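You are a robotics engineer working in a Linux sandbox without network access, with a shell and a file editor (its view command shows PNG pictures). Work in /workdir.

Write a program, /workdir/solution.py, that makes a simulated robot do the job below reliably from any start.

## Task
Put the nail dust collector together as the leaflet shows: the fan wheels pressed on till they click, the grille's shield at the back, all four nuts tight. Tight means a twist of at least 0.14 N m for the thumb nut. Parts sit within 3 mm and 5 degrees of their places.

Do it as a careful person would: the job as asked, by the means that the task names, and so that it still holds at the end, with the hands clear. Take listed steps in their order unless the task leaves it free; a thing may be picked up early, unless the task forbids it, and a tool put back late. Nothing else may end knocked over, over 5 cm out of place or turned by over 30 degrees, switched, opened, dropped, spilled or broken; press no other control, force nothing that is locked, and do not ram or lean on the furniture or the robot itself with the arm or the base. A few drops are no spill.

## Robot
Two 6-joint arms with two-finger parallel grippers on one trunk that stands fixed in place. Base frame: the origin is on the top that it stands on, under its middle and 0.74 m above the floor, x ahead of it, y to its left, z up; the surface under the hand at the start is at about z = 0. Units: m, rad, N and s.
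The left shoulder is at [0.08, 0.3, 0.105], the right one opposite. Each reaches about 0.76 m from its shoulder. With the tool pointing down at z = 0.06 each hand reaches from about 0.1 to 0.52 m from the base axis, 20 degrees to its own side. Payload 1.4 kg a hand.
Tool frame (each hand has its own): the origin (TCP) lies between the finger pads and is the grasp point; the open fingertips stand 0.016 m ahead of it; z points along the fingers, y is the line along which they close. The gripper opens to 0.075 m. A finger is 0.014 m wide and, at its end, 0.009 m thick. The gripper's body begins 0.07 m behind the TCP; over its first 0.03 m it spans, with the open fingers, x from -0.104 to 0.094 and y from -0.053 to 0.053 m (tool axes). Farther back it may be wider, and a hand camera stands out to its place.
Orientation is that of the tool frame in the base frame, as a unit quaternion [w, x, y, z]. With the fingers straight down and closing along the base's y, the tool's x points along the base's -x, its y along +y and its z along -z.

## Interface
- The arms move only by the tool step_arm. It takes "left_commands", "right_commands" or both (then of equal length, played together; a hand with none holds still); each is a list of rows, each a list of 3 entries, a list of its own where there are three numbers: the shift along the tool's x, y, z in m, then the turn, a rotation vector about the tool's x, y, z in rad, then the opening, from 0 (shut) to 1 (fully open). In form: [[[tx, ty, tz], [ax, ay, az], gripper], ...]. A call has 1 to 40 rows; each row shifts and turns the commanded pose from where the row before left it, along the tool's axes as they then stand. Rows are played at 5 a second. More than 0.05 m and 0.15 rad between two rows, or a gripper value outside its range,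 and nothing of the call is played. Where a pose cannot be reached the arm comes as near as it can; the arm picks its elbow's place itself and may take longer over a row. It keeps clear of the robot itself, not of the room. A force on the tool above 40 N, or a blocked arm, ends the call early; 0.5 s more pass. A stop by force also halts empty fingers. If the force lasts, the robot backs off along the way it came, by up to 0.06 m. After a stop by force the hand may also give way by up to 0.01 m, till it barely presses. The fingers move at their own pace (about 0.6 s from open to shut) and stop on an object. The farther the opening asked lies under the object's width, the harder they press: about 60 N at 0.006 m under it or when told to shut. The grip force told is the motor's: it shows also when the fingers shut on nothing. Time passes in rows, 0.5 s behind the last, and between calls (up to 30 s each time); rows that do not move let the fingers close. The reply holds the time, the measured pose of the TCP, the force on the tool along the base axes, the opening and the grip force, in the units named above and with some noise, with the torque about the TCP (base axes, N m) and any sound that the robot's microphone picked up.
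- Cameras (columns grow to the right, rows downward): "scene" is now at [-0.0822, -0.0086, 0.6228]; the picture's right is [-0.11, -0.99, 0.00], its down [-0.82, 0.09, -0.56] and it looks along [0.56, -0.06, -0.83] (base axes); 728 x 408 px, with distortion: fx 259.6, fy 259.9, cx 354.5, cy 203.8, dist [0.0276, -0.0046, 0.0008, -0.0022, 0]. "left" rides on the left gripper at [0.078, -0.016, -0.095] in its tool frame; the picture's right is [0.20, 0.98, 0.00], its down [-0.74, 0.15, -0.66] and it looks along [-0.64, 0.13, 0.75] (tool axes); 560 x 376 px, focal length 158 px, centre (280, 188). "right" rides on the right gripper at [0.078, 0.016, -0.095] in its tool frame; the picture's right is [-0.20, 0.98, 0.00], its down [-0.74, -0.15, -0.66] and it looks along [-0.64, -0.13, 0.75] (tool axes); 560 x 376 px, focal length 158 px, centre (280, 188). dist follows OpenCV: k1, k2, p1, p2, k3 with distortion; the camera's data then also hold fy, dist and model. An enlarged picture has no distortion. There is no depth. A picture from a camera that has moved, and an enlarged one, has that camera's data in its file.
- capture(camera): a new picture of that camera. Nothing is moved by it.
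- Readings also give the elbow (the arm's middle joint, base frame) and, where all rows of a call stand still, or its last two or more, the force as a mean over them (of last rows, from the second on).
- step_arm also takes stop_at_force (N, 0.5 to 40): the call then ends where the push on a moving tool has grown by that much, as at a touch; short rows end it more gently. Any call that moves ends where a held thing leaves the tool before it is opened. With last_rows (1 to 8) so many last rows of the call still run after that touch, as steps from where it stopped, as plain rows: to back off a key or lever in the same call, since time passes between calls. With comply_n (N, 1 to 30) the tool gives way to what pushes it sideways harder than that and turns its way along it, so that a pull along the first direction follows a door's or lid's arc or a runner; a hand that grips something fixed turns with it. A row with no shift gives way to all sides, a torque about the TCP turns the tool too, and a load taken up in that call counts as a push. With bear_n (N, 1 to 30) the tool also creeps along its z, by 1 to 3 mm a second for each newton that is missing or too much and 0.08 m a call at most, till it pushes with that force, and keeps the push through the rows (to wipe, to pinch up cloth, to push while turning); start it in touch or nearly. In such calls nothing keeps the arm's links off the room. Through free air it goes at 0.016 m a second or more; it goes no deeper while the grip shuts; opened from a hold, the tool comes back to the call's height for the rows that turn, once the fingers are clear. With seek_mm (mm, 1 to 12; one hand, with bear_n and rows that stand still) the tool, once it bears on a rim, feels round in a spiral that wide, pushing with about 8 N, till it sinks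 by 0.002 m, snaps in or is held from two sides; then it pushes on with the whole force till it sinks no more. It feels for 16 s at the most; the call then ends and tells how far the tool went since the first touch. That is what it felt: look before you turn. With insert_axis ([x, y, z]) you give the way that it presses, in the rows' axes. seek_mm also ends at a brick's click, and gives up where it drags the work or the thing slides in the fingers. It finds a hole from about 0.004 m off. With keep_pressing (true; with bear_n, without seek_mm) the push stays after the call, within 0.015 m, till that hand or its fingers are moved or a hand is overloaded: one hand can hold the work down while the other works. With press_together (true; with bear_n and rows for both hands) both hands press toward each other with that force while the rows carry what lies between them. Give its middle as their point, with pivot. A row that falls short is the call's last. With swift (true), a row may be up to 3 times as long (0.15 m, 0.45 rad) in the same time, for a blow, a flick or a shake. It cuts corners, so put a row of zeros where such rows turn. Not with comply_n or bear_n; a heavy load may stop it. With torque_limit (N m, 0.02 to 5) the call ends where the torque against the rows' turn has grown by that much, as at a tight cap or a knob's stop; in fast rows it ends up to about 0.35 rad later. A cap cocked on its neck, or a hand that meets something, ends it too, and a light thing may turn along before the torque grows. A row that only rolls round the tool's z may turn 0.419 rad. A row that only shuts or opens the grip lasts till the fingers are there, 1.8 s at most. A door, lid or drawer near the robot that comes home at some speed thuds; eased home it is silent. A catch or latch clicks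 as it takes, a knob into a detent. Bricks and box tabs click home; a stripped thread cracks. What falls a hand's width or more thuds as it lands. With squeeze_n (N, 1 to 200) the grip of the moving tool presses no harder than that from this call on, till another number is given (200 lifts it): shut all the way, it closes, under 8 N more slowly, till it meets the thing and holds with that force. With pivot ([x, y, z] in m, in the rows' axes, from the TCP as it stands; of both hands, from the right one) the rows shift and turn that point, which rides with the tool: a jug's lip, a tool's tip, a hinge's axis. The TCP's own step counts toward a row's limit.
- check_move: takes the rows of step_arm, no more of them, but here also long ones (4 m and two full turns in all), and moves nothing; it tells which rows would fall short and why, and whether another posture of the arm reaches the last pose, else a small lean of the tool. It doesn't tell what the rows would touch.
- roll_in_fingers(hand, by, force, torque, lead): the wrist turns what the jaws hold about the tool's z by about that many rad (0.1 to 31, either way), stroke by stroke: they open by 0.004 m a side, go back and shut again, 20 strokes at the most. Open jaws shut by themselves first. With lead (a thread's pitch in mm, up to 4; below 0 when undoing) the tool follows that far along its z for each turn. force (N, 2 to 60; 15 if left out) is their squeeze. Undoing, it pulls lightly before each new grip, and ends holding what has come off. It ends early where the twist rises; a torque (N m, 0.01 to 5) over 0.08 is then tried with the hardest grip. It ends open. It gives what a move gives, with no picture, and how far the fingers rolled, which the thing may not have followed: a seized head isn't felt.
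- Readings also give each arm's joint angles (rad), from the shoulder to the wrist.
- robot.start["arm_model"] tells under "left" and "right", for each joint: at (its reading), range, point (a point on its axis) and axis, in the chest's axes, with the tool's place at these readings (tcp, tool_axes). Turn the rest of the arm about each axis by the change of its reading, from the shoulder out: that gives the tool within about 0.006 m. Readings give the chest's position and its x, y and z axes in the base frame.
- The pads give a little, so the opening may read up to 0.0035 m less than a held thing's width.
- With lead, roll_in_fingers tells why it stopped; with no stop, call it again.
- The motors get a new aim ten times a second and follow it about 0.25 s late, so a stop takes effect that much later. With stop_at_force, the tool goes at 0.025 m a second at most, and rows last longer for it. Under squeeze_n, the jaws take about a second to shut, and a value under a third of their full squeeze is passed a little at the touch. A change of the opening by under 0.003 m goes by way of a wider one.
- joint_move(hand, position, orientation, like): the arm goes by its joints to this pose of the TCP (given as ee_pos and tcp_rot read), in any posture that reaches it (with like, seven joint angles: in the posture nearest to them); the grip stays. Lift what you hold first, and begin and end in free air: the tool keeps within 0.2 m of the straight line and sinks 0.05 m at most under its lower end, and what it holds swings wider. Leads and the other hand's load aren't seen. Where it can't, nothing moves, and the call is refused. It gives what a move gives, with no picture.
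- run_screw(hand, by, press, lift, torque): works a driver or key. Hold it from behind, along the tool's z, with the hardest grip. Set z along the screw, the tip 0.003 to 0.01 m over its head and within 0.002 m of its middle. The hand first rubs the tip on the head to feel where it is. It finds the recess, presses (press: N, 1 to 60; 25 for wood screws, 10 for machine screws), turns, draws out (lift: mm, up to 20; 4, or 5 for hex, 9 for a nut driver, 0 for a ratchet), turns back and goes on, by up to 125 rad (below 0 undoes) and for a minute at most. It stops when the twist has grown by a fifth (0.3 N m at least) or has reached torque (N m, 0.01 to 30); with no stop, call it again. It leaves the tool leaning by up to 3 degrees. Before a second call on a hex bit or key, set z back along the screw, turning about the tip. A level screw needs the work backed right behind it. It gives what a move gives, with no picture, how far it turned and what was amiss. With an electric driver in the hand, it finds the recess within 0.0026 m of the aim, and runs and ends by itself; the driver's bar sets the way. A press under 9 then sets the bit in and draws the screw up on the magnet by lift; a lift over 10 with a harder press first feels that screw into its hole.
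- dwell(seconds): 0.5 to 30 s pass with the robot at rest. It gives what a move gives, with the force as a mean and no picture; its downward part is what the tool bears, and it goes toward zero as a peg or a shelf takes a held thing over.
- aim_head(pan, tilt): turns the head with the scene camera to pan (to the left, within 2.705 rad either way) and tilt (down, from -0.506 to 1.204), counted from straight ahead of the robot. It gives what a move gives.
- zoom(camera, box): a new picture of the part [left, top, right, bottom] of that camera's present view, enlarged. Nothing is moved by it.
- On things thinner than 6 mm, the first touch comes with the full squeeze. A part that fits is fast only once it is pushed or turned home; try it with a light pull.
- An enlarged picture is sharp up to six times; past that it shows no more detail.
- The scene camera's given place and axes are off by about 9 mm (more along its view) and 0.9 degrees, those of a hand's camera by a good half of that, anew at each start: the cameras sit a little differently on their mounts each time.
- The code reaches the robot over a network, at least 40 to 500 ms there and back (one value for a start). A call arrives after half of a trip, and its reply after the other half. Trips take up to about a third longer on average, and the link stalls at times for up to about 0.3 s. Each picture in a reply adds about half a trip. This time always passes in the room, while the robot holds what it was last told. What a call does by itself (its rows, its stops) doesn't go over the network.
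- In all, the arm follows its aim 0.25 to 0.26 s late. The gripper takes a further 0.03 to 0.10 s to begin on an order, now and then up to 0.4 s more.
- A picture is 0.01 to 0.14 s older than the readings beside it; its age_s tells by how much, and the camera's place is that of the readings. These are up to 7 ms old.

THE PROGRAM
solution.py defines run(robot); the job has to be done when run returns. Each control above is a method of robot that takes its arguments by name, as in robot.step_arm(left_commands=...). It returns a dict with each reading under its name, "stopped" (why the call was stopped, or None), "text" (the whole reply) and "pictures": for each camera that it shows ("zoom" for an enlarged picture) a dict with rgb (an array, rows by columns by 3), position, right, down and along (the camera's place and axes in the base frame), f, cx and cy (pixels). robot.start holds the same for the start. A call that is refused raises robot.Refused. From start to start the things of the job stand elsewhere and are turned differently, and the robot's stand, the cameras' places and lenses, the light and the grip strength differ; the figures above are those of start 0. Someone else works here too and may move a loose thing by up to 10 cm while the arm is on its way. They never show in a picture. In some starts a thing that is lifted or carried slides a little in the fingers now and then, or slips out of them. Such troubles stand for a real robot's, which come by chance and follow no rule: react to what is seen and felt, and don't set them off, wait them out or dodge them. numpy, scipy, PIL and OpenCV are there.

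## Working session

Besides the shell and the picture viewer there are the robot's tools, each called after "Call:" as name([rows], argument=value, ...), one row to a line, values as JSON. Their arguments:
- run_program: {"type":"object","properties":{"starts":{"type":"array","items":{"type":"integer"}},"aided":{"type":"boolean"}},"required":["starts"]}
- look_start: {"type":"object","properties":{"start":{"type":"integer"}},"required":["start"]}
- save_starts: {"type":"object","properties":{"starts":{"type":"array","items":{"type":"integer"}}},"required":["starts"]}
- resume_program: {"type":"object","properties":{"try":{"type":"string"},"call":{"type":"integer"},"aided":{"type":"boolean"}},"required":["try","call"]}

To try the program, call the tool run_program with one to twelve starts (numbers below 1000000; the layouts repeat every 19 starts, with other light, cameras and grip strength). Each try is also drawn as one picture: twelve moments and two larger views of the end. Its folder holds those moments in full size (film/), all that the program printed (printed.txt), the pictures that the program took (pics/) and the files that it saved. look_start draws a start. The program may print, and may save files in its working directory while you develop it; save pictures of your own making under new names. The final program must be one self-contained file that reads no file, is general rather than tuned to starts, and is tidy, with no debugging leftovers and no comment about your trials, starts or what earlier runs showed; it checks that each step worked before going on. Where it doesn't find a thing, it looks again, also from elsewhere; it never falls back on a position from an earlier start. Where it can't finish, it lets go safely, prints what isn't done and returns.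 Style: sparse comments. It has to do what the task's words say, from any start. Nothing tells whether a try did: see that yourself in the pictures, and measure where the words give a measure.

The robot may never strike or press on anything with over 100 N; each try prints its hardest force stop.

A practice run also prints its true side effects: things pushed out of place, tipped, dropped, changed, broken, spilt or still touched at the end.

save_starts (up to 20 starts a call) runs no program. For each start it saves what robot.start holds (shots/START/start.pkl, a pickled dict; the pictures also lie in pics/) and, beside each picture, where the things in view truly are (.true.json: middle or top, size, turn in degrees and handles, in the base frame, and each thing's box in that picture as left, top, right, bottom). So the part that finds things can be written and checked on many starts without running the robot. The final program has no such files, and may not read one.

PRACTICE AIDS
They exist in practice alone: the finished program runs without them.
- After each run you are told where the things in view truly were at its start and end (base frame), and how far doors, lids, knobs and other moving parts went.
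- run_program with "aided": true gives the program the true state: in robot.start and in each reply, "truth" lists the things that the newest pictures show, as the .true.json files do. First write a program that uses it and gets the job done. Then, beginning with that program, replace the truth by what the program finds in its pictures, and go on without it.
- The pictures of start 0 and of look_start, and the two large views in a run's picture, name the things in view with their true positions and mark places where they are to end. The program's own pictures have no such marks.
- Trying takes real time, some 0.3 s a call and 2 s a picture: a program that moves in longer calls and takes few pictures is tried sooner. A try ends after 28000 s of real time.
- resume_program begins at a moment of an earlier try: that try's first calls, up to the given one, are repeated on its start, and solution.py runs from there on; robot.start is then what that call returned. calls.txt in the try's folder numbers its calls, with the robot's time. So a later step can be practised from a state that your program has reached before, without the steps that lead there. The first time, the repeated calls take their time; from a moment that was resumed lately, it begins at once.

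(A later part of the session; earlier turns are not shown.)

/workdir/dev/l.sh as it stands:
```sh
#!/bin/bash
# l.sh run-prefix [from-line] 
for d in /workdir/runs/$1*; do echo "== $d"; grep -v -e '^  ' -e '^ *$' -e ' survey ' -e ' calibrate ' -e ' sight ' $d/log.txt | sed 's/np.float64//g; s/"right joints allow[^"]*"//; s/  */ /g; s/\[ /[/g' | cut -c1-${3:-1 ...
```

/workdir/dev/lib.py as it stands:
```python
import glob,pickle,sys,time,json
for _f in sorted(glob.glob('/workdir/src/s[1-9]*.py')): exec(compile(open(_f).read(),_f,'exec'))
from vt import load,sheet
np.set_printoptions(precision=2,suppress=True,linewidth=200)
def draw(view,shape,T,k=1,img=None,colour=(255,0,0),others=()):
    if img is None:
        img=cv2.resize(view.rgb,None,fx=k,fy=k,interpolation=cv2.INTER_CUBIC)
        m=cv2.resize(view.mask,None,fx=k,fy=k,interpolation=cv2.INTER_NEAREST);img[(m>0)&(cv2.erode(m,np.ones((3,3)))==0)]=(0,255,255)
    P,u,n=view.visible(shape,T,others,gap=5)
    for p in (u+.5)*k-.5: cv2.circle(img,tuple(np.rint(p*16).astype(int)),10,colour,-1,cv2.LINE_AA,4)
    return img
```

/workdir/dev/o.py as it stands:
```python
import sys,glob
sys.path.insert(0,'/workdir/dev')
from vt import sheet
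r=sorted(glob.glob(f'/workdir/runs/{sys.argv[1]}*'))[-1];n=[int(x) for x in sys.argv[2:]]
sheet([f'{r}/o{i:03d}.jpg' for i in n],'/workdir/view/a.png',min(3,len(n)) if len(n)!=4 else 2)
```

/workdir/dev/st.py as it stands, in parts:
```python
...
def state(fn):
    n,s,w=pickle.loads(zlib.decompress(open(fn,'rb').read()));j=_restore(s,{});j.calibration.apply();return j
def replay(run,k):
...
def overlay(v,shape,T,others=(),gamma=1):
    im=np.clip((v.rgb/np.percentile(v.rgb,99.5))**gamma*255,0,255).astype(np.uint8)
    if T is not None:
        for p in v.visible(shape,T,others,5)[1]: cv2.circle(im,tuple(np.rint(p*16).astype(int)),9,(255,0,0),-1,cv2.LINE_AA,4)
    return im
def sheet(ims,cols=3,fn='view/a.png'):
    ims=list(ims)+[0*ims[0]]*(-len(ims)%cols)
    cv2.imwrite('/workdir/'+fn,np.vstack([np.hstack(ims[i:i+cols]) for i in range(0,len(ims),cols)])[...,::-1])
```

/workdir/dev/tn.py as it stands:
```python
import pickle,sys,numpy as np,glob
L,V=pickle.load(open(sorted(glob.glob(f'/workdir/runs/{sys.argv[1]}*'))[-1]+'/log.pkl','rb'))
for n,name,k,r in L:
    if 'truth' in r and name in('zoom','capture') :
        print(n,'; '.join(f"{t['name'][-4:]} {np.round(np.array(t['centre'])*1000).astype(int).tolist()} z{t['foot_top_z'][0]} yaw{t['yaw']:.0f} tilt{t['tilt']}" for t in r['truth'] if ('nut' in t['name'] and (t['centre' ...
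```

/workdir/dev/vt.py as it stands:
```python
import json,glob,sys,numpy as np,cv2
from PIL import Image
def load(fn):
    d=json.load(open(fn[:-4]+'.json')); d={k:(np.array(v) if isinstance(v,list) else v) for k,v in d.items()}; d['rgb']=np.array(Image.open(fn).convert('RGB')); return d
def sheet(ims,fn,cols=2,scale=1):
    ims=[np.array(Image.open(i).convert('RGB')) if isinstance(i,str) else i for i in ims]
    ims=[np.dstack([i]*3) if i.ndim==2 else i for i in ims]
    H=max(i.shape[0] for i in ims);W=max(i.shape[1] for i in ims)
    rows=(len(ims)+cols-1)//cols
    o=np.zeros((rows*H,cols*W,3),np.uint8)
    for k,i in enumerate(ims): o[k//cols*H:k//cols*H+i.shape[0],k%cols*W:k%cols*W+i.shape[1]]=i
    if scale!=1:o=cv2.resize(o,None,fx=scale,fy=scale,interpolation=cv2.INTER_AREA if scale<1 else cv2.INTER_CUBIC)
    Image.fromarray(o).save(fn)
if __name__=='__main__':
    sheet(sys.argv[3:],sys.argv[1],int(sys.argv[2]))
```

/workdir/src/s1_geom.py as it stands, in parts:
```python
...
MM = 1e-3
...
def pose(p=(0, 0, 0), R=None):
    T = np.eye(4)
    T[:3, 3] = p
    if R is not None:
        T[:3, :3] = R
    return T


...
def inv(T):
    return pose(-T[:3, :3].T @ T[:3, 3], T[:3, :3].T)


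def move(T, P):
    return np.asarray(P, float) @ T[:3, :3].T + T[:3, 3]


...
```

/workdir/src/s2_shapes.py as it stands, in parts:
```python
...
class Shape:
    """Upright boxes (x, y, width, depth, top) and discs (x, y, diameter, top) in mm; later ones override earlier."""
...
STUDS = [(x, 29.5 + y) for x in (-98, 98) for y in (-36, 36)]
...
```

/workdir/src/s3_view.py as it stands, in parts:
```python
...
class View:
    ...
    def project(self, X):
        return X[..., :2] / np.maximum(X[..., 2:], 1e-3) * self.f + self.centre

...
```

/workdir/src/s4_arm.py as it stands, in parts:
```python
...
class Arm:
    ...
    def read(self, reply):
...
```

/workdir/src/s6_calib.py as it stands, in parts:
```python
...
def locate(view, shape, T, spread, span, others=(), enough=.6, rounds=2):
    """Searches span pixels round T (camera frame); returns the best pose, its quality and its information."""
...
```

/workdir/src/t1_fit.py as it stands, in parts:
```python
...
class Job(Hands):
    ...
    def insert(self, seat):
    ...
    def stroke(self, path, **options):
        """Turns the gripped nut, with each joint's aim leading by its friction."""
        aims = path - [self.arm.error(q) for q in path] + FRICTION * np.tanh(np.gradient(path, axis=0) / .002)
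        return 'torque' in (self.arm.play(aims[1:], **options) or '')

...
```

```bash
cd /workdir; dev/l.sh 034 400 130 | grep -v -e 'measure nut' -e 'measure grille' | head -150; tail -5 runs/034_start2/log.txt
```

```text
== /workdir/runs/034_start2
497 0s fetch nut [172.5 -92.4] [(2.1), (2.1), (2.1)] 
503 828s at grasp nut 0.2 [0.4 0.2 0.9 -0.6 -0.3 0.1] [-0.4 -0.5 0.5 -0.3 0.4 -0.1] 
504 829s grip 20.7 53.1 [0.7 0. 1.6 -0. -0.1 -0. ] 
506 830s held 1 0.53 [1.8 -0. -0.4 -1. -3.5 -0.1] #2
506 830s turn 2.0 
516 851s held 0.4 0.45 [0.3 0.2 -0.4 1.4 0.3 0.3] #4
517 851s hover 0.21 [-0.1 0.1 10.8 1.1 1.2 0.6] 
518 857s dipped [0.1 0.5 11.7 1.2 1.2 0.7] [-1.1, 0.2, 5.5] [-0.03, 0.05, -0.03] 
521 875s held 0.4 0.49 [-0. -0.1 0.1 -0.1 0. -0. ] #6
522 875s sought 13.027598123235784 head pan, tilt: [-0.45, 0.949] 
528 889s held 0.4 0.51 [0. 0.1 0. 0.2 0.1 0.1] #9
529 889s hover 0.4 [-1.3 -0.2 12.4 -0.5 -0.1 -0.1] 
533 899s held 0.4 0.52 [-0. -0. 0. -0. -0. -0.] #11
534 899s hover 0.26 [0.3 -0.6 10.1 0.4 0.4 0.1] 
535 904s dipped [0.4 -0.7 11.2 0.5 0.4 0.1] [-6.4, 0.8, 3.6] [-0.03, 0.02, -0.01] 
538 923s held 0.4 0.45 [-0.2 -0.2 0.3 -0.5 0. 0. ] #13
539 923s sought 13.172534814348948 head pan, tilt: [-0.45, 0.949] 
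546 939s held 0.4 0.51 [0.1 0.1 -0.1 0.2 -0.2 -0. ] #16
547 939s hover 0.32 [1.5 -0.5 10.6 0.1 0.1 -0.1] 
548 945s dipped [0.5 -0.8 11.8 -0.2 0.3 0.2] [-7.1, -0.4, 1.9] [0.02, 0.0, -0.01] 
551 963s held 0.4 0.47 [0.4 0.3 -0.5 1.4 0.3 -0. ] #18
552 963s sought 12.793305274252347 head pan, tilt: [-0.45, 0.949] 
561 982s held 0.4 0.52 [-0.5 -0.2 0.7 -1.1 -1.1 0.1] #21
562 982s hover 0.44 [-0.8 -0.1 11.7 -1.6 -0.8 0.1] 
571 1001s held 0.4 0.59 [0.2 -0.1 -0.3 -0.4 0.5 0.3] #23
572 1001s hover 0.55 [1. 2.3 9. 1.1 -0.3 0.3] 
581 1021s held 0.4 0.52 [-0.2 -0.1 0.4 -0. -0.4 0.4] #25
582 1021s hover 1.04 [0.2 1. 16.1 -0.5 -0.4 0.4] 
583 1027s dipped [-0.7 -1. 12.5 -0.8 0.1 0.4] [-4.9, -0.2, 2.2] [0.03, -0.02, -0.04] 
584 1028s lowered [-0.4 -0.9 12.8 -0. 0. 0.4] [3.1, 0.9, 9.1] [-0.09, 0.22, -0.01] 
587 1046s held 0.4 0.51 [0. 0.1 -0.1 0. 0.4 -0. ] #27
588 1046s sought 13.63196399653549 head pan, tilt: [-0.45, 0.949] 
595 1062s held 0.4 0.51 [0.4 -0. -0.5 -0.3 -0.1 0.3] #30
596 1062s hover 0.55 [-1.5 -0.1 11.2 -0. -0.5 0. ] 
597 1068s dipped [-0.9 -0. 11.4 -0.1 -0.4 0.3] [-9.6, -0.4, 1.0] [0.02, -0.01, 0.02] 
600 1086s held 0.4 0.51 [-0.6 0.1 0.7 1.4 -0. 0.3] #32
601 1086s sought 13.42545131012246 head pan, tilt: [-0.45, 0.949] 
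609 1104s held 0.4 0.5 [-0. 0. -0.1 -0. 0.3 -0. ] #35
610 1104s hover 0.6 [-0.2 -1.2 10.7 -0.7 0.1 0. ] 
611 1110s dipped [-0.4 0.6 10.5 -0.9 0.3 0.1] [-3.5, 0.4, 4.6] [0.01, -0.02, -0.02] 
614 1128s held 0.4 0.42 [0.2 -0.1 -0.1 -0. -0.4 0.1] #37
615 1128s sought 13.59182123653535 head pan, tilt: [-0.45, 0.949] 
620 1140s held 0.4 0.55 [0. 0.1 -0.1 0.7 0.1 0.2] #40
621 1140s hover 0.4 [1. 1.2 12.5 0.5 0.6 0.2] 
629 1158s held 0.4 0.49 [-0.1 0.1 -0. -0.2 0.6 -0. ] #42
630 1158s hover 0.79 [2.7 0.9 11.9 0.1 -0.7 -0.4] 
633 1165s held 0.4 0.56 [0.1 0. -0.1 0.7 -0.1 0.2] #44
634 1165s hover 0.46 [1.6 1.9 11.7 0.5 0.6 0.3] 
635 1172s dipped [-0.9 0.2 12.3 0.5 0.6 0.7] [-5.1, -0.7, 4.4] [0.03, 0.04, -0.06] 
638 1190s held 0.4 0.43 [0.1 0. -0.1 -0.1 -0. 0. ] #46
639 1190s sought 13.341188303683735 head pan, tilt: [-0.45, 0.949] 
646 1205s held 0.4 0.51 [-0.1 -0. -0. -0.2 0.4 -0. ] #49
647 1205s hover 0.4 [-2.5 -1.7 11. 0.4 -0. 0.2] 
648 1211s dipped [-0.1 0.5 11.9 0.3 0. 0.3] [-3.3, 0.4, 4.9] [-0.08, 0.02, 0.0] 
649 1216s STOPPED step_arm stopped in row 3 (right hand): it sank and bears again, or is held from two sides; the commanded pose i
651 1217s held 0.4 0.44 [0. -0.1 0.6 -0.7 -1.3 -0. ] #51
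652 1217s sought 7.047019628155917 head pan, tilt: [-0.45, 0.949] 
663 1250s stroke 3.8 False 20.6 [1.9 0. 0.3 0. 0.2 -0.9] 
671 1277s stroke 7.5 False 20.5 [6.8 -1.1 -0.7 0.5 1.2 -1. ] 
679 1303s stroke 11.2 False 20.5 [5.9 -0.9 -2.6 -0. 1.3 -0.9] 
687 1327s stroke 15.0 False 20.6 [2.5 0.4 -0.1 -0.1 0.6 -0.4] 
694 1351s stroke 18.8 False 20.7 [1.3 -0.6 -1.4 -0.3 0.2 -0.2] 
698 1358s Traceback (most recent call last):
<run_path>.Trouble: the nut is not on its stud
698 1358s real 1072 cpu 118 
  File "solution.py", line 1803, in tighten
    raise Trouble('the nut is not on its stud')
<run_path>.Trouble: the nut is not on its stud
 
698 1358s real 1072 cpu 118 
```

```bash
cd /workdir; python3 dev/tn.py 034 | awk 'NR%2==0' | cut -c1-120; grep 'measure nut' runs/034_start2/log.txt | sed 's/  */ /g'; python3 - <<'E'
import pickle
L,V=pickle.load(open('/workdir/runs/034_start2/log.pkl','rb'))
for n,name,k,r in L:
    if 'seek_mm' in k: print(n,r['right_ee_pos'],r['right_wrist_force'],r['right_moment'],r['text'].split('\n')[-2:])
E
python3 dev/o.py 034_start2 4 5 6 51 54 56 58 59
```

```text
506 case [392, -183, 41] z0.0 yaw111 tilt0;  nut [170, -95, 32] z0.024 yaw83 tilt1
516 case [392, -183, 41] z0.0 yaw111 tilt0;  nut [437, -273, 92] z0.083 yaw14 tilt4
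521 case [392, -183, 41] z0.0 yaw111 tilt0;  nut [438, -273, 89] z0.081 yaw14 tilt3
524 case [392, -183, 41] z0.0 yaw111 tilt0;  nut [437, -273, 95] z0.087 yaw14 tilt3
529 case [392, -183, 41] z0.0 yaw111 tilt0;  nut [437, -272, 93] z0.084 yaw13 tilt3
534 case [392, -183, 41] z0.0 yaw111 tilt0;  nut [437, -273, 91] z0.082 yaw13 tilt4
539 case [392, -183, 41] z0.0 yaw111 tilt0;  nut [437, -274, 89] z0.081 yaw14 tilt2
546 case [392, -183, 41] z0.0 yaw111 tilt0;  nut [437, -274, 92] z0.083 yaw14 tilt4
551 case [392, -183, 41] z0.0 yaw111 tilt0;  nut [438, -275, 89] z0.081 yaw15 tilt2
554 case [392, -183, 41] z0.0 yaw111 tilt0;  nut [437, -275, 97] z0.088 yaw15 tilt2
562 case [392, -183, 41] z0.0 yaw111 tilt0;  nut [438, -272, 92] z0.083 yaw14 tilt4
572 case [392, -183, 41] z0.0 yaw111 tilt0;  nut [440, -273, 90] z0.081 yaw14 tilt4
582 case [392, -183, 41] z0.0 yaw111 tilt0;  nut [439, -273, 97] z0.088 yaw14 tilt4
588 case [392, -183, 41] z0.0 yaw111 tilt0;  nut [438, -272, 90] z0.081 yaw14 tilt3
595 case [392, -183, 41] z0.0 yaw111 tilt0;  nut [437, -271, 92] z0.083 yaw14 tilt4
600 case [392, -183, 41] z0.0 yaw111 tilt0;  nut [436, -272, 89] z0.081 yaw14 tilt2
603 case [392, -183, 41] z0.0 yaw111 tilt0;  nut [436, -272, 98] z0.089 yaw14 tilt3
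610 case [392, -183, 41] z0.0 yaw111 tilt0;  nut [437, -273, 91] z0.082 yaw14 tilt3
615 case [392, -183, 41] z0.0 yaw111 tilt0;  nut [437, -273, 89] z0.081 yaw14 tilt2
620 case [392, -183, 41] z0.0 yaw111 tilt0;  nut [439, -274, 93] z0.084 yaw14 tilt4
629 case [392, -183, 41] z0.0 yaw111 tilt0;  nut [440, -275, 93] z0.083 yaw14 tilt4
633 case [392, -183, 41] z0.0 yaw111 tilt0;  nut [440, -274, 93] z0.083 yaw14 tilt4
638 case [392, -183, 41] z0.0 yaw111 tilt0;  nut [440, -274, 89] z0.081 yaw15 tilt2
641 case [392, -183, 41] z0.0 yaw111 tilt0;  nut [439, -274, 97] z0.088 yaw15 tilt2
647 case [392, -183, 41] z0.0 yaw111 tilt0;  nut [435, -271, 92] z0.083 yaw14 tilt4
652 case [392, -183, 41] z0.0 yaw111 tilt0;  nut [434, -272, 83] z0.075 yaw16 tilt0
667 case [392, -183, 41] z0.0 yaw111 tilt0;  nut [434, -272, 83] z0.074 yaw160 tilt0
683 case [393, -183, 41] z0.0 yaw111 tilt0;  nut [434, -272, 82] z0.073 yaw93 tilt0
698 case [392, -183, 41] z0.0 yaw111 tilt0;  nut [434, -272, 81] z0.072 yaw32 tilt0
500 820s measure nut 0.55 [ 1.4 -2.4 -0.7 -3.9 1.5 0.1] #1
659 1232s measure nut 0.4 [ 0.2 -1.7 0.2 -1.4 -2.1 0.7] #53
667 1257s measure nut 0.41 [ 2.5 -0.2 1.6 -0.4 -4.2 0.8] #54
676 1285s measure nut 0.32 [-1.1 0.5 1.5 0.2 0.8 -0.1] #55
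683 1310s measure nut 0.39 [-1.8 -0.3 -1.1 -1.9 -1.7 1.2] #56
691 1334s measure nut 0.34 [-0.2 0.8 -1.2 0.9 -1.9 -0.4] #57
698 1358s measure nut 0.29 [-0.4 -0.7 -1.3 -0.7 -1. 0.2] #58
519 [0.4368, -0.2734, 0.102] [-2.1, -0.2, 8.0] [-0.02, 0.14, -0.1] ['chest axes: [[1.0, 0.0, 0.0001], [0.0, 1.0, -0.0001], [-0.0001, 0.0001, 1.0]]', 'head pan, tilt: [-0.45, 0.949]']
536 [0.4367, -0.2744, 0.1018] [3.7, 1.3, 12.5] [0.0, 0.32, -0.08] ['chest axes: [[1.0, 0.0, 0.0002], [0.0, 1.0, -0.0001], [-0.0002, 0.0001, 1.0]]', 'head pan, tilt: [-0.45, 0.949]']
549 [0.4369, -0.2743, 0.1017] [-3.4, 0.1, 8.6] [-0.01, 0.24, -0.16] ['chest axes: [[1.0, 0.0, 0.0002], [0.0, 1.0, -0.0001], [-0.0002, 0.0001, 1.0]]', 'head pan, tilt: [-0.45, 0.949]']
585 [0.4369, -0.2725, 0.1024] [1.5, 1.1, 10.8] [0.03, 0.26, 0.06] ['chest axes: [[1.0, 0.0, 0.0002], [0.0, 1.0, -0.0001], [-0.0002, 0.0001, 1.0]]', 'head pan, tilt: [-0.45, 0.949]']
598 [0.4354, -0.2721, 0.1021] [2.0, 1.0, 10.5] [0.06, 0.23, -0.04] ['chest axes: [[1.0, 0.0, 0.0002], [0.0, 1.0, -0.0001], [-0.0002, 0.0001, 1.0]]', 'head pan, tilt: [-0.45, 0.949]']
612 [0.4365, -0.2712, 0.1011] [-2.3, -0.1, 10.5] [-0.04, 0.33, 0.12] ['chest axes: [[1.0, 0.0, 0.0002], [0.0, 1.0, -0.0001], [-0.0002, 0.0001, 1.0]]', 'head pan, tilt: [-0.45, 0.949]']
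636 [0.4394, -0.2728, 0.1014] [-1.9, 0.6, 9.3] [-0.05, 0.28, -0.06] ['chest axes: [[1.0, 0.0, 0.0002], [0.0, 1.0, -0.0001], [-0.0002, 0.0001, 1.0]]', 'head pan, tilt: [-0.45, 0.949]']
649 [0.4327, -0.2708, 0.0969] [1.5, -0.5, 2.6] [0.08, 0.12, -0.01] ['head pan, tilt: [-0.45, 0.949]', 'stopped in row 3 (right hand): it sank and bears again, or is held from two sides; the commanded pose is now the measured one']Traceback (most recent call last):
  File "/workdir/dev/o.py", line 5, in <module>
    sheet([f'{r}/o{i:03d}.jpg' for i in n],'/workdir/view/a.png',min(3,len(n)) if len(n)!=4 else 2)
    ~~~~~^^^^^^^^^^^^^^^^^^^^^^^^^^^^^^^^^^^^^^^^^^^^^^^^^^^^^^^^^^^^^^^^^^^^^^^^^^^^^^^^^^^^^^^^^^
  File "/workdir/dev/vt.py", line 6, in sheet
    ims=[np.array(Image.open(i).convert('RGB')) if isinstance(i,str) else i for i in ims]
                  ~~~~~~~~~~^^^
    fp = builtins.open(filename, "rb")
FileNotFoundError: [Errno 2] No such file or directory: '/workdir/runs/034_start2/o059.jpg'
```

View /workdir/view/a.png

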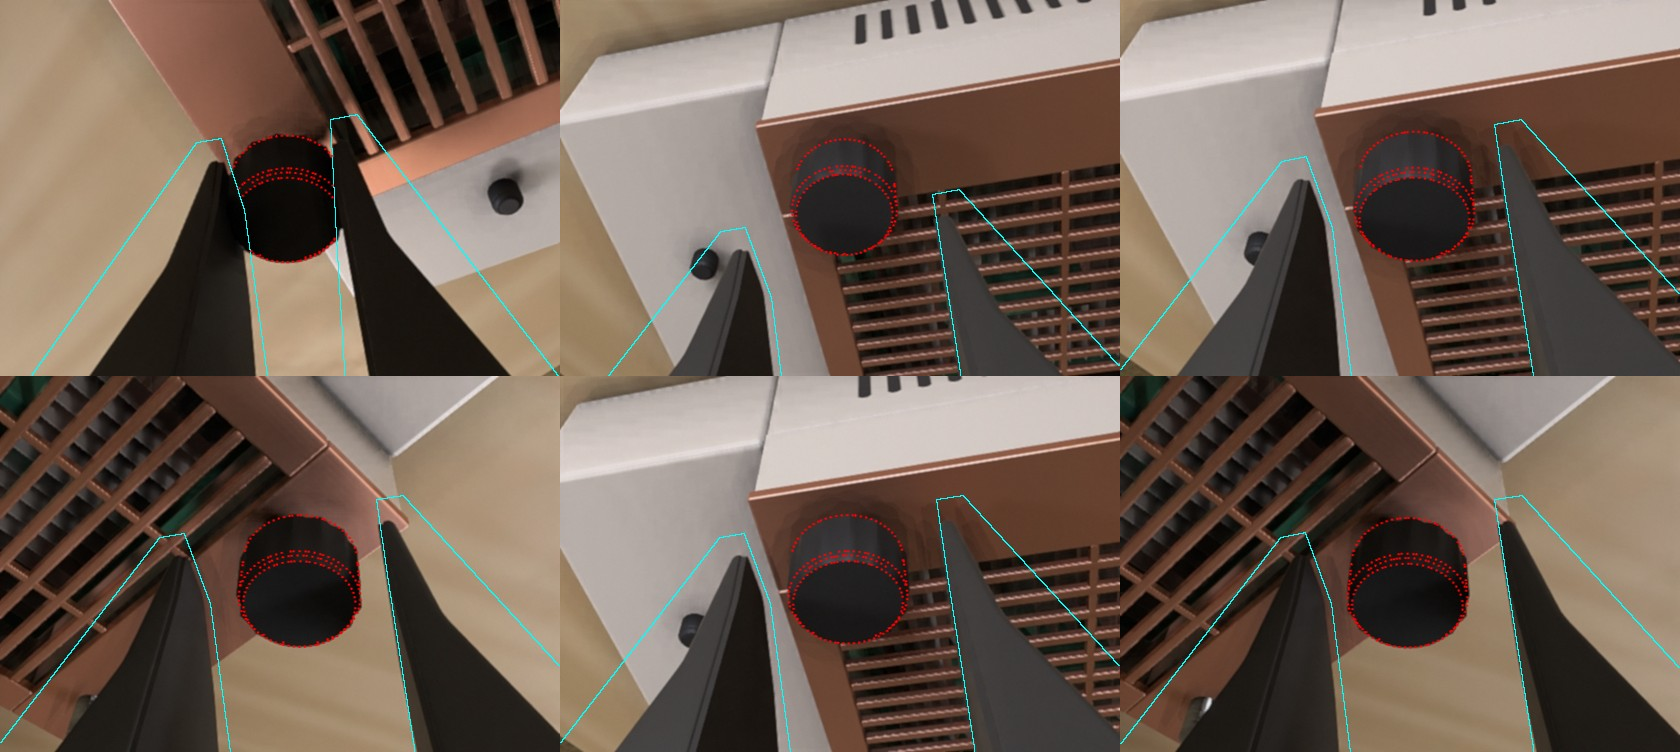

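```bash
cd /workdir; cat > solution.py <<'E'
import numpy as np
def run(robot):
    def say(r):
        print(r['clock'], r['right_ee_pos'], r['right_wrist_force'], r['text'].split('\n')[-2:])
        z = robot.zoom(camera='right', box=[220, 120, 345, 204])
        print([(t['centre'], t['foot_top_z'], t['tilt']) for t in z['truth'] if 'nut' in t['name'] and t['centre'][2] > .05 or 'case' in t['name']])
    print(robot.start['right_ee_pos'])
    for mm in (10, 12):
        r = robot.step_arm(right_commands=[[[0, 0, 0], [0, 0, 0], 0]] * 3, bear_n=5, seek_mm=mm)
        say(r)
        if r['stopped']: break
E
python3 dev/o.py 034_start2 2 4 6 51 53 54 55 57 58
```

```text
(no output)
```

Call:
resume_program(try="034_start2", call=518, aided=true)

```text
start 2: the program ran to its end; ended at 892 s after 4 calls; force stops 0; side effects: dc nut3 is still touched; picture: runs/035_start2/film.png
truly, at the start (base frame, m): dust collector case middle [0.486, -0.269, 0.041], turned 143.0 degrees; fan motor middle [0.291, 0.009, 0.014], turned -33.0 degrees; pleated filter middle [0.548, -0.476, 0.011], turned 134.0 degrees; fan motor middle [0.264, -0.107, 0.014], turned -133.0 degrees; pleated filter middle [0.657, -0.524, 0.011], turned 145.0 degrees; fan guard middle [0.486, -0.584, 0.011], turned -54.0 degrees; top grille middle [0.317, -0.406, 0.014], turned 141.0 degrees; wrist rest middle [0.713, -0.428, 0.018], turned 135.0 degrees; fan wheel middle [0.19, -0.23, 0.008], turned -34.0 degrees; fan wheel middle [0.063, -0.103, 0.008], turned -21.0 degrees; thumb nut middle [0.348, -0.121, 0.008], turned -135.0 degrees; thumb nut middle [0.403, -0.017, 0.008], turned 113.0 degrees; thumb nut middle [0.231, -0.154, 0.008], turned -58.0 degrees; thumb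 nut middle [0.171, -0.094, 0.008], turned 83.0 degrees; bamboo tray middle [0.288, 0.391, 0.015], turned 45.0 degrees; dust collector leaflet middle [0.242, -0.609, 0.133], turned 132.0 degrees
truly, at the end (base frame, m): dust collector case middle [0.392, -0.183, 0.041], turned 111.0 degrees; pleated filter middle [0.379, -0.235, 0.056], turned -69.0 degrees; pleated filter middle [0.348, -0.153, 0.056], turned -69.0 degrees; fan guard middle [0.365, -0.195, 0.053], turned -69.0 degrees; top grille middle [0.366, -0.194, 0.081], turned 111.0 degrees; wrist rest middle [0.713, -0.428, 0.018], turned 135.0 degrees; thumb nut middle [0.199, 0.045, 0.008], turned -89.0 degrees; thumb nut middle [0.403, -0.017, 0.008], turned 113.0 degrees; thumb nut middle [0.231, -0.154, 0.008], turned -58.0 degrees; thumb nut middle [0.438, -0.274, 0.089], turned 14.0 degrees; bamboo tray middle [0.288, 0.391, 0.015], turned 45.0 degrees; dust collector leaflet middle [0.242, -0.609, 0.133], turned 132.0 degrees
[0.4362, -0.2725, 0.1033]
873.9 [0.4365, -0.2755, 0.1022] [3.1, 2.5, 11.3] ['chest axes: [[1.0, 0.0, 0.0001], [0.0, 1.0, -0.0001], [-0.0001, 0.0001, 1.0]]', 'head pan, tilt: [-0.45, 0.949]']
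[([0.392, -0.183, 0.041], [0.0, 0.081], 0), ([0.437, -0.273, 0.089], [0.08, 0.099], 4)]
891.1 [0.4373, -0.2765, 0.1014] [3.0, 2.6, 12.7] ['chest axes: [[1.0, 0.0, 0.0002], [0.0, 1.0, -0.0001], [-0.0002, 0.0001, 1.0]]', 'head pan, tilt: [-0.45, 0.949]']
[([0.392, -0.183, 0.041], [0.0, 0.081], 0), ([0.438, -0.274, 0.089], [0.08, 0.098], 3)]
```

View /workdir/view/a.png

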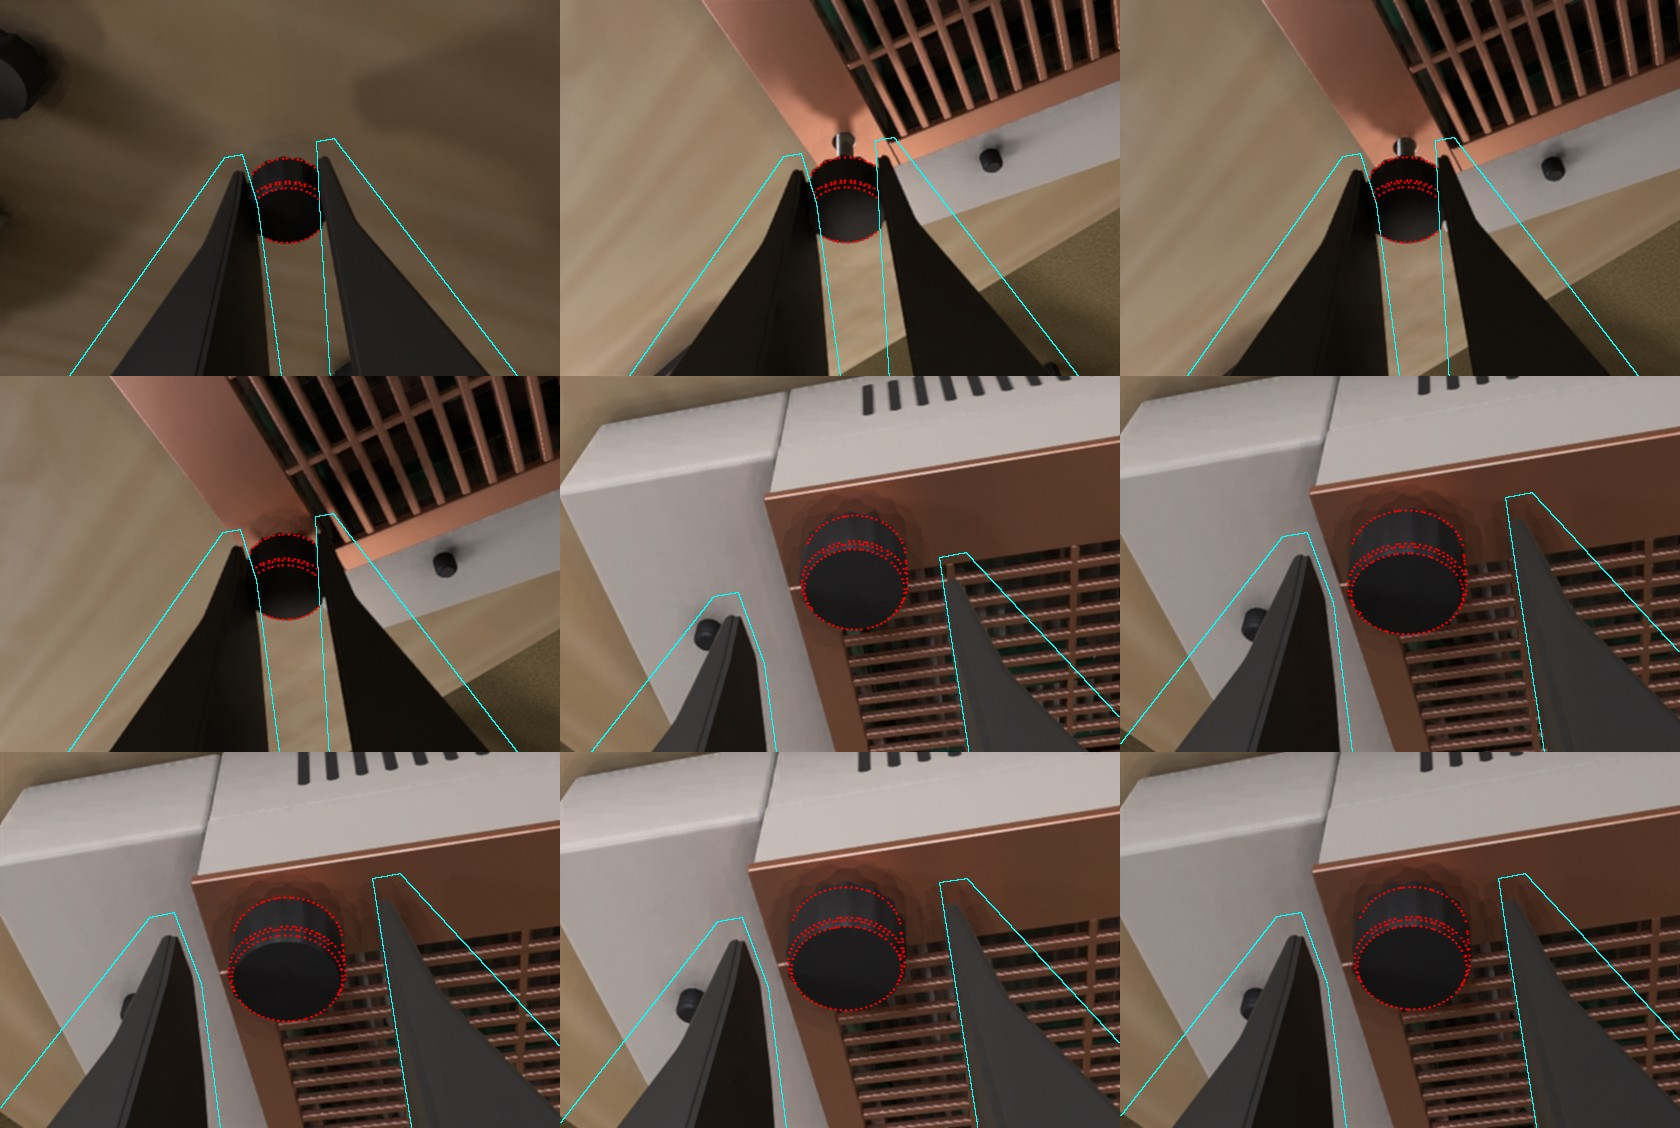

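```bash
cd /workdir; cat > dev/t16.py <<'E'
from st import *
import copy
np.set_printoptions(precision=2,suppress=True)
j=state('runs/027_start2/state497.z');lid=j.seated['grille',0]
STUD=Shape((0,0,4.6,10.2),(0,0,2.6,11),undercut=1)
ims=[]
for run,k in (('028',3),('028',4),('030',2),('030',3),('030',4),('027',23),('034',3),('034',4),('028',12)):
    v,seen,r=replay(f'runs/{run}_start2',k)
    T,q,_=locate(v,lid.shape,inv(v.T)@lid.T,[.003,.003,.003,.01,.01,.01],25)
    S=T@pose([STUDS[0][0]*MM,(STUDS[0][1]-29.5)*MM,.003])
    w=copy.copy(v);w.log=np.ascontiguousarray(v.tints*np.float32([1.5,0,0]));w.__dict__.pop('gradient',None)
    out=[]
    for x in (v,w):
        F,qq,_=locate(x,STUD,S,[.0008,.0008,1e-5,1e-4,1e-4,1e-4],1.5*MM*v.f/S[2,3],rounds=0)
        out+=[(inv(S)@F)[:3,3]/MM,round(qq,2)]
    print(run,k,round(q,2),round(v.f),*out)
    c=v.project(move(S,[0,0,.005])).astype(int);s=int(v.f/14)
    a=overlay(v,STUD,F,gamma=.7);b=np.repeat(np.clip(w.log[...,:1]*300,0,255).astype(np.uint8),3,2)
    crop=lambda im:cv2.resize(im[max(c[1]-s,0):c[1]+s,max(c[0]-s,0):c[0]+s],(270,270),interpolation=cv2.INTER_CUBIC)
    ims.append(np.hstack([crop(a),crop(b)]))
sheet(ims)
E
python3 - <<'E'
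import os; os.chdir('/workdir'); import sys; sys.path.insert(0,'dev'); exec(open('dev/t16.py').read())
E
```

```text
028 3 0.61 712 [ 0.79  0.89 -0.54] 0.41 [ 0.5   1.26 -0.75] 0.39
028 4 0.61 242 [ 0.31  0.31 -0.3 ] 0.15 [-0.06  1.08 -0.31] 0.63
030 2 0.66 712 [0.7  1.2  0.62] 0.29 [0.83 1.21 0.25] 0.25
030 3 0.63 713 [ 1.65 -0.02 -0.72] 0.34 [0.69 1.4  0.34] 0.34
030 4 0.6 713 [ 1.56 -0.06 -0.89] 0.26 [0.64 1.21 0.34] 0.34
027 23 0.72 712 [ 1.2  -0.11 -0.33] 0.2 [1.   1.7  0.62] 0.29
034 3 0.62 238 [ 1.91  0.54 -0.84] 0.22 [-0.2   0.77 -0.32] 0.5
034 4 0.62 491 [ 0.43  1.46 -0.68] 0.15 [ 1.05  0.76 -0.3 ] 0.23
028 12 0.45 712 [ 0.78  0.89 -0.74] 0.17 [ 0.41  0.76 -0.75] 0.23
```

View /workdir/view/a.png

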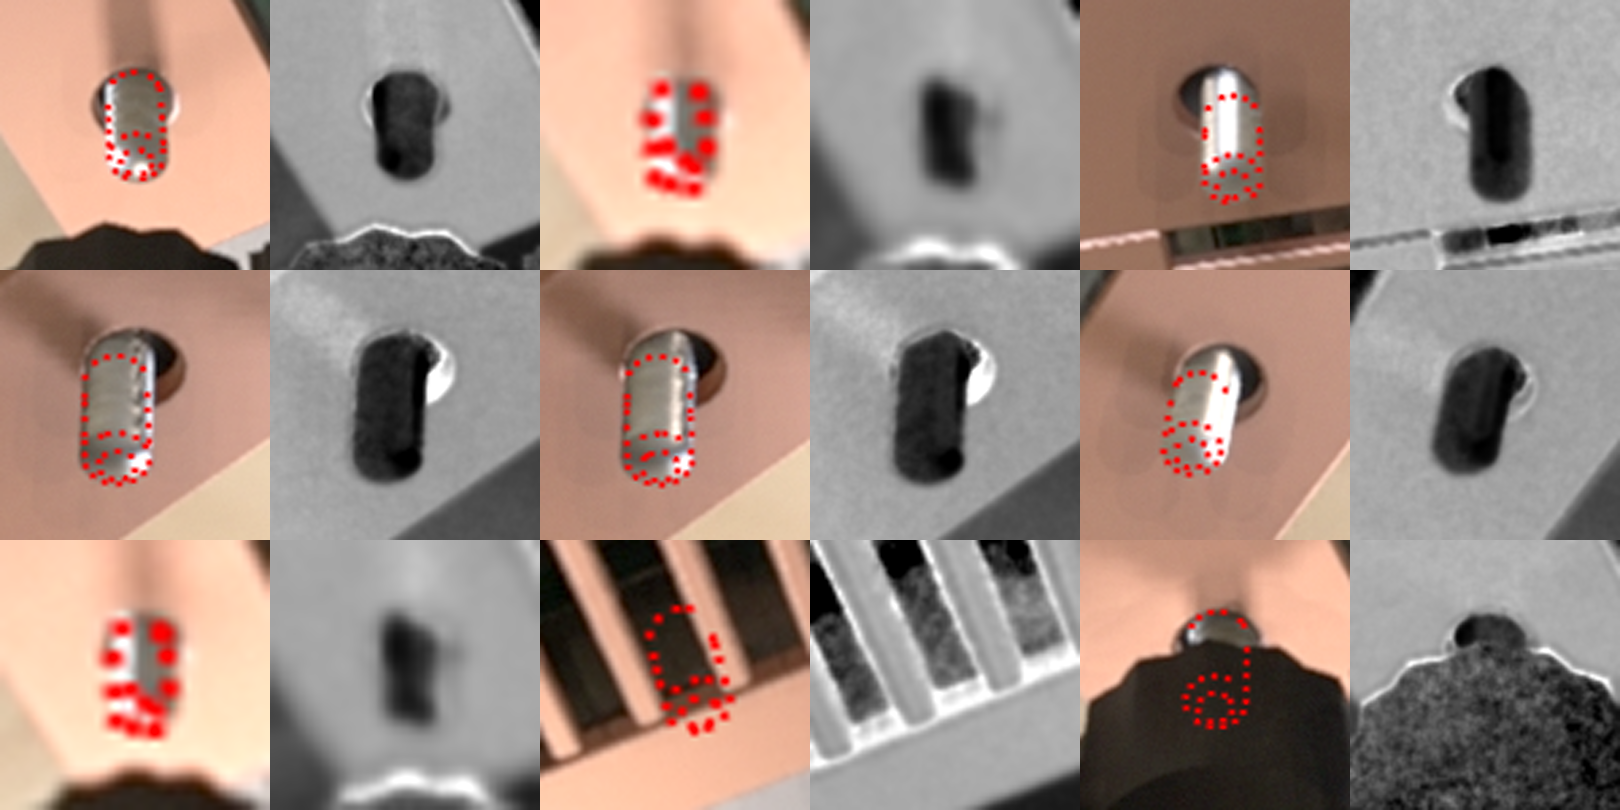

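```bash
cd /workdir; python3 - <<'E'
import pickle
L,V=pickle.load(open('/workdir/runs/034_start2/log.pkl','rb'))
t=0
for n,name,k,r in L:
    c=r.get('clock',t)
    if 497<n<521 or 652<n<685: print(n,name,len(k.get('right_commands',[])),{a:b for a,b in k.items() if a not in('right_commands','box','camera','position','like','orientation')},round(c-t,1), 'pics' if 'truth' in r else '')
    t=c
E
grep -h real runs/01[2-7]*/log.txt | cut -c1-60; tail -3 runs/034_start2/calls.txt | cut -c1-200
```

```text
498 step_arm 19 {} 819.0 pics
499 step_arm 2 {} 1.1 pics
500 zoom 0 {} 0.0 pics
501 step_arm 1 {} 4.7 pics
502 step_arm 6 {} 1.9 pics
503 step_arm 3 {} 1.3 pics
504 step_arm 1 {'squeeze_n': 200} 1.1 pics
505 step_arm 3 {} 1.4 pics
506 zoom 0 {} 0.0 pics
507 step_arm 14 {} 5.2 pics
508 step_arm 2 {} 1.1 pics
509 step_arm 6 {} 1.9 pics
510 step_arm 6 {} 1.9 pics
511 zoom 0 {} 0.0 pics
512 step_arm 1 {} 4.4 pics
513 step_arm 6 {} 1.9 pics
514 step_arm 6 {} 1.9 pics
515 step_arm 6 {} 1.8 pics
516 zoom 0 {} 0.0 pics
517 zoom 0 {} 0.0 pics
518 step_arm 6 {} 6.1 pics
519 step_arm 3 {'bear_n': 6, 'seek_mm': 4} 17.3 pics
520 joint_move 0 {'hand': 'right'} 0.9 pics
653 step_arm 2 {} 5.3 pics
654 step_arm 1 {'squeeze_n': 200} 1.0 pics
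655 step_arm 3 {} 1.3 pics
656 step_arm 15 {} 4.2 pics
657 step_arm 2 {} 1.1 pics
658 step_arm 6 {} 1.9 pics
659 zoom 0 {} 0.0 pics
660 step_arm 6 {} 4.1 pics
661 step_arm 1 {} 0.9 pics
662 step_arm 1 {'squeeze_n': 25} 1.8 pics
663 step_arm 30 {'torque_limit': 0.1} 11.9 pics
664 step_arm 1 {'squeeze_n': 200} 1.2 pics
665 step_arm 16 {'swift': True} 3.9 pics
666 step_arm 6 {} 1.9 pics
667 zoom 0 {} 0.0 pics
668 step_arm 6 {} 4.3 pics
669 step_arm 1 {} 0.8 pics
670 step_arm 1 {'squeeze_n': 25} 1.9 pics
671 step_arm 30 {'torque_limit': 0.1} 12.4 pics
672 step_arm 1 {'squeeze_n': 200} 1.1 pics
673 step_arm 16 {'swift': True} 3.9 pics
674 step_arm 6 {} 1.9 pics
675 step_arm 6 {} 1.9 pics
676 zoom 0 {} 0.0 pics
677 step_arm 1 {} 3.0 pics
678 step_arm 1 {'squeeze_n': 25} 1.9 pics
679 step_arm 30 {'torque_limit': 0.1} 12.4 pics
680 step_arm 1 {'squeeze_n': 200} 1.1 pics
681 step_arm 16 {'swift': True} 3.9 pics
682 step_arm 6 {} 1.8 pics
683 zoom 0 {} 0.0 pics
684 step_arm 6 {} 4.1 pics
102 211s real 229 cpu 65 
27 60s real 81 cpu 24 
143 280s real 326 cpu 79 
99 140s real 186 cpu 22 
99 184s real 215 cpu 25 
99 152s real 211 cpu 29 
99 158s real 202 cpu 22 
99 154s real 200 cpu 24 
99 154s real 209 cpu 28 
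125 272s real 308 cpu 87 
63 138s real 145 cpu 47 
178 338s real 117 cpu 11 
696 1356.1 s step_arm
697 1358.0 s step_arm
698 1358.2 s zoom
```

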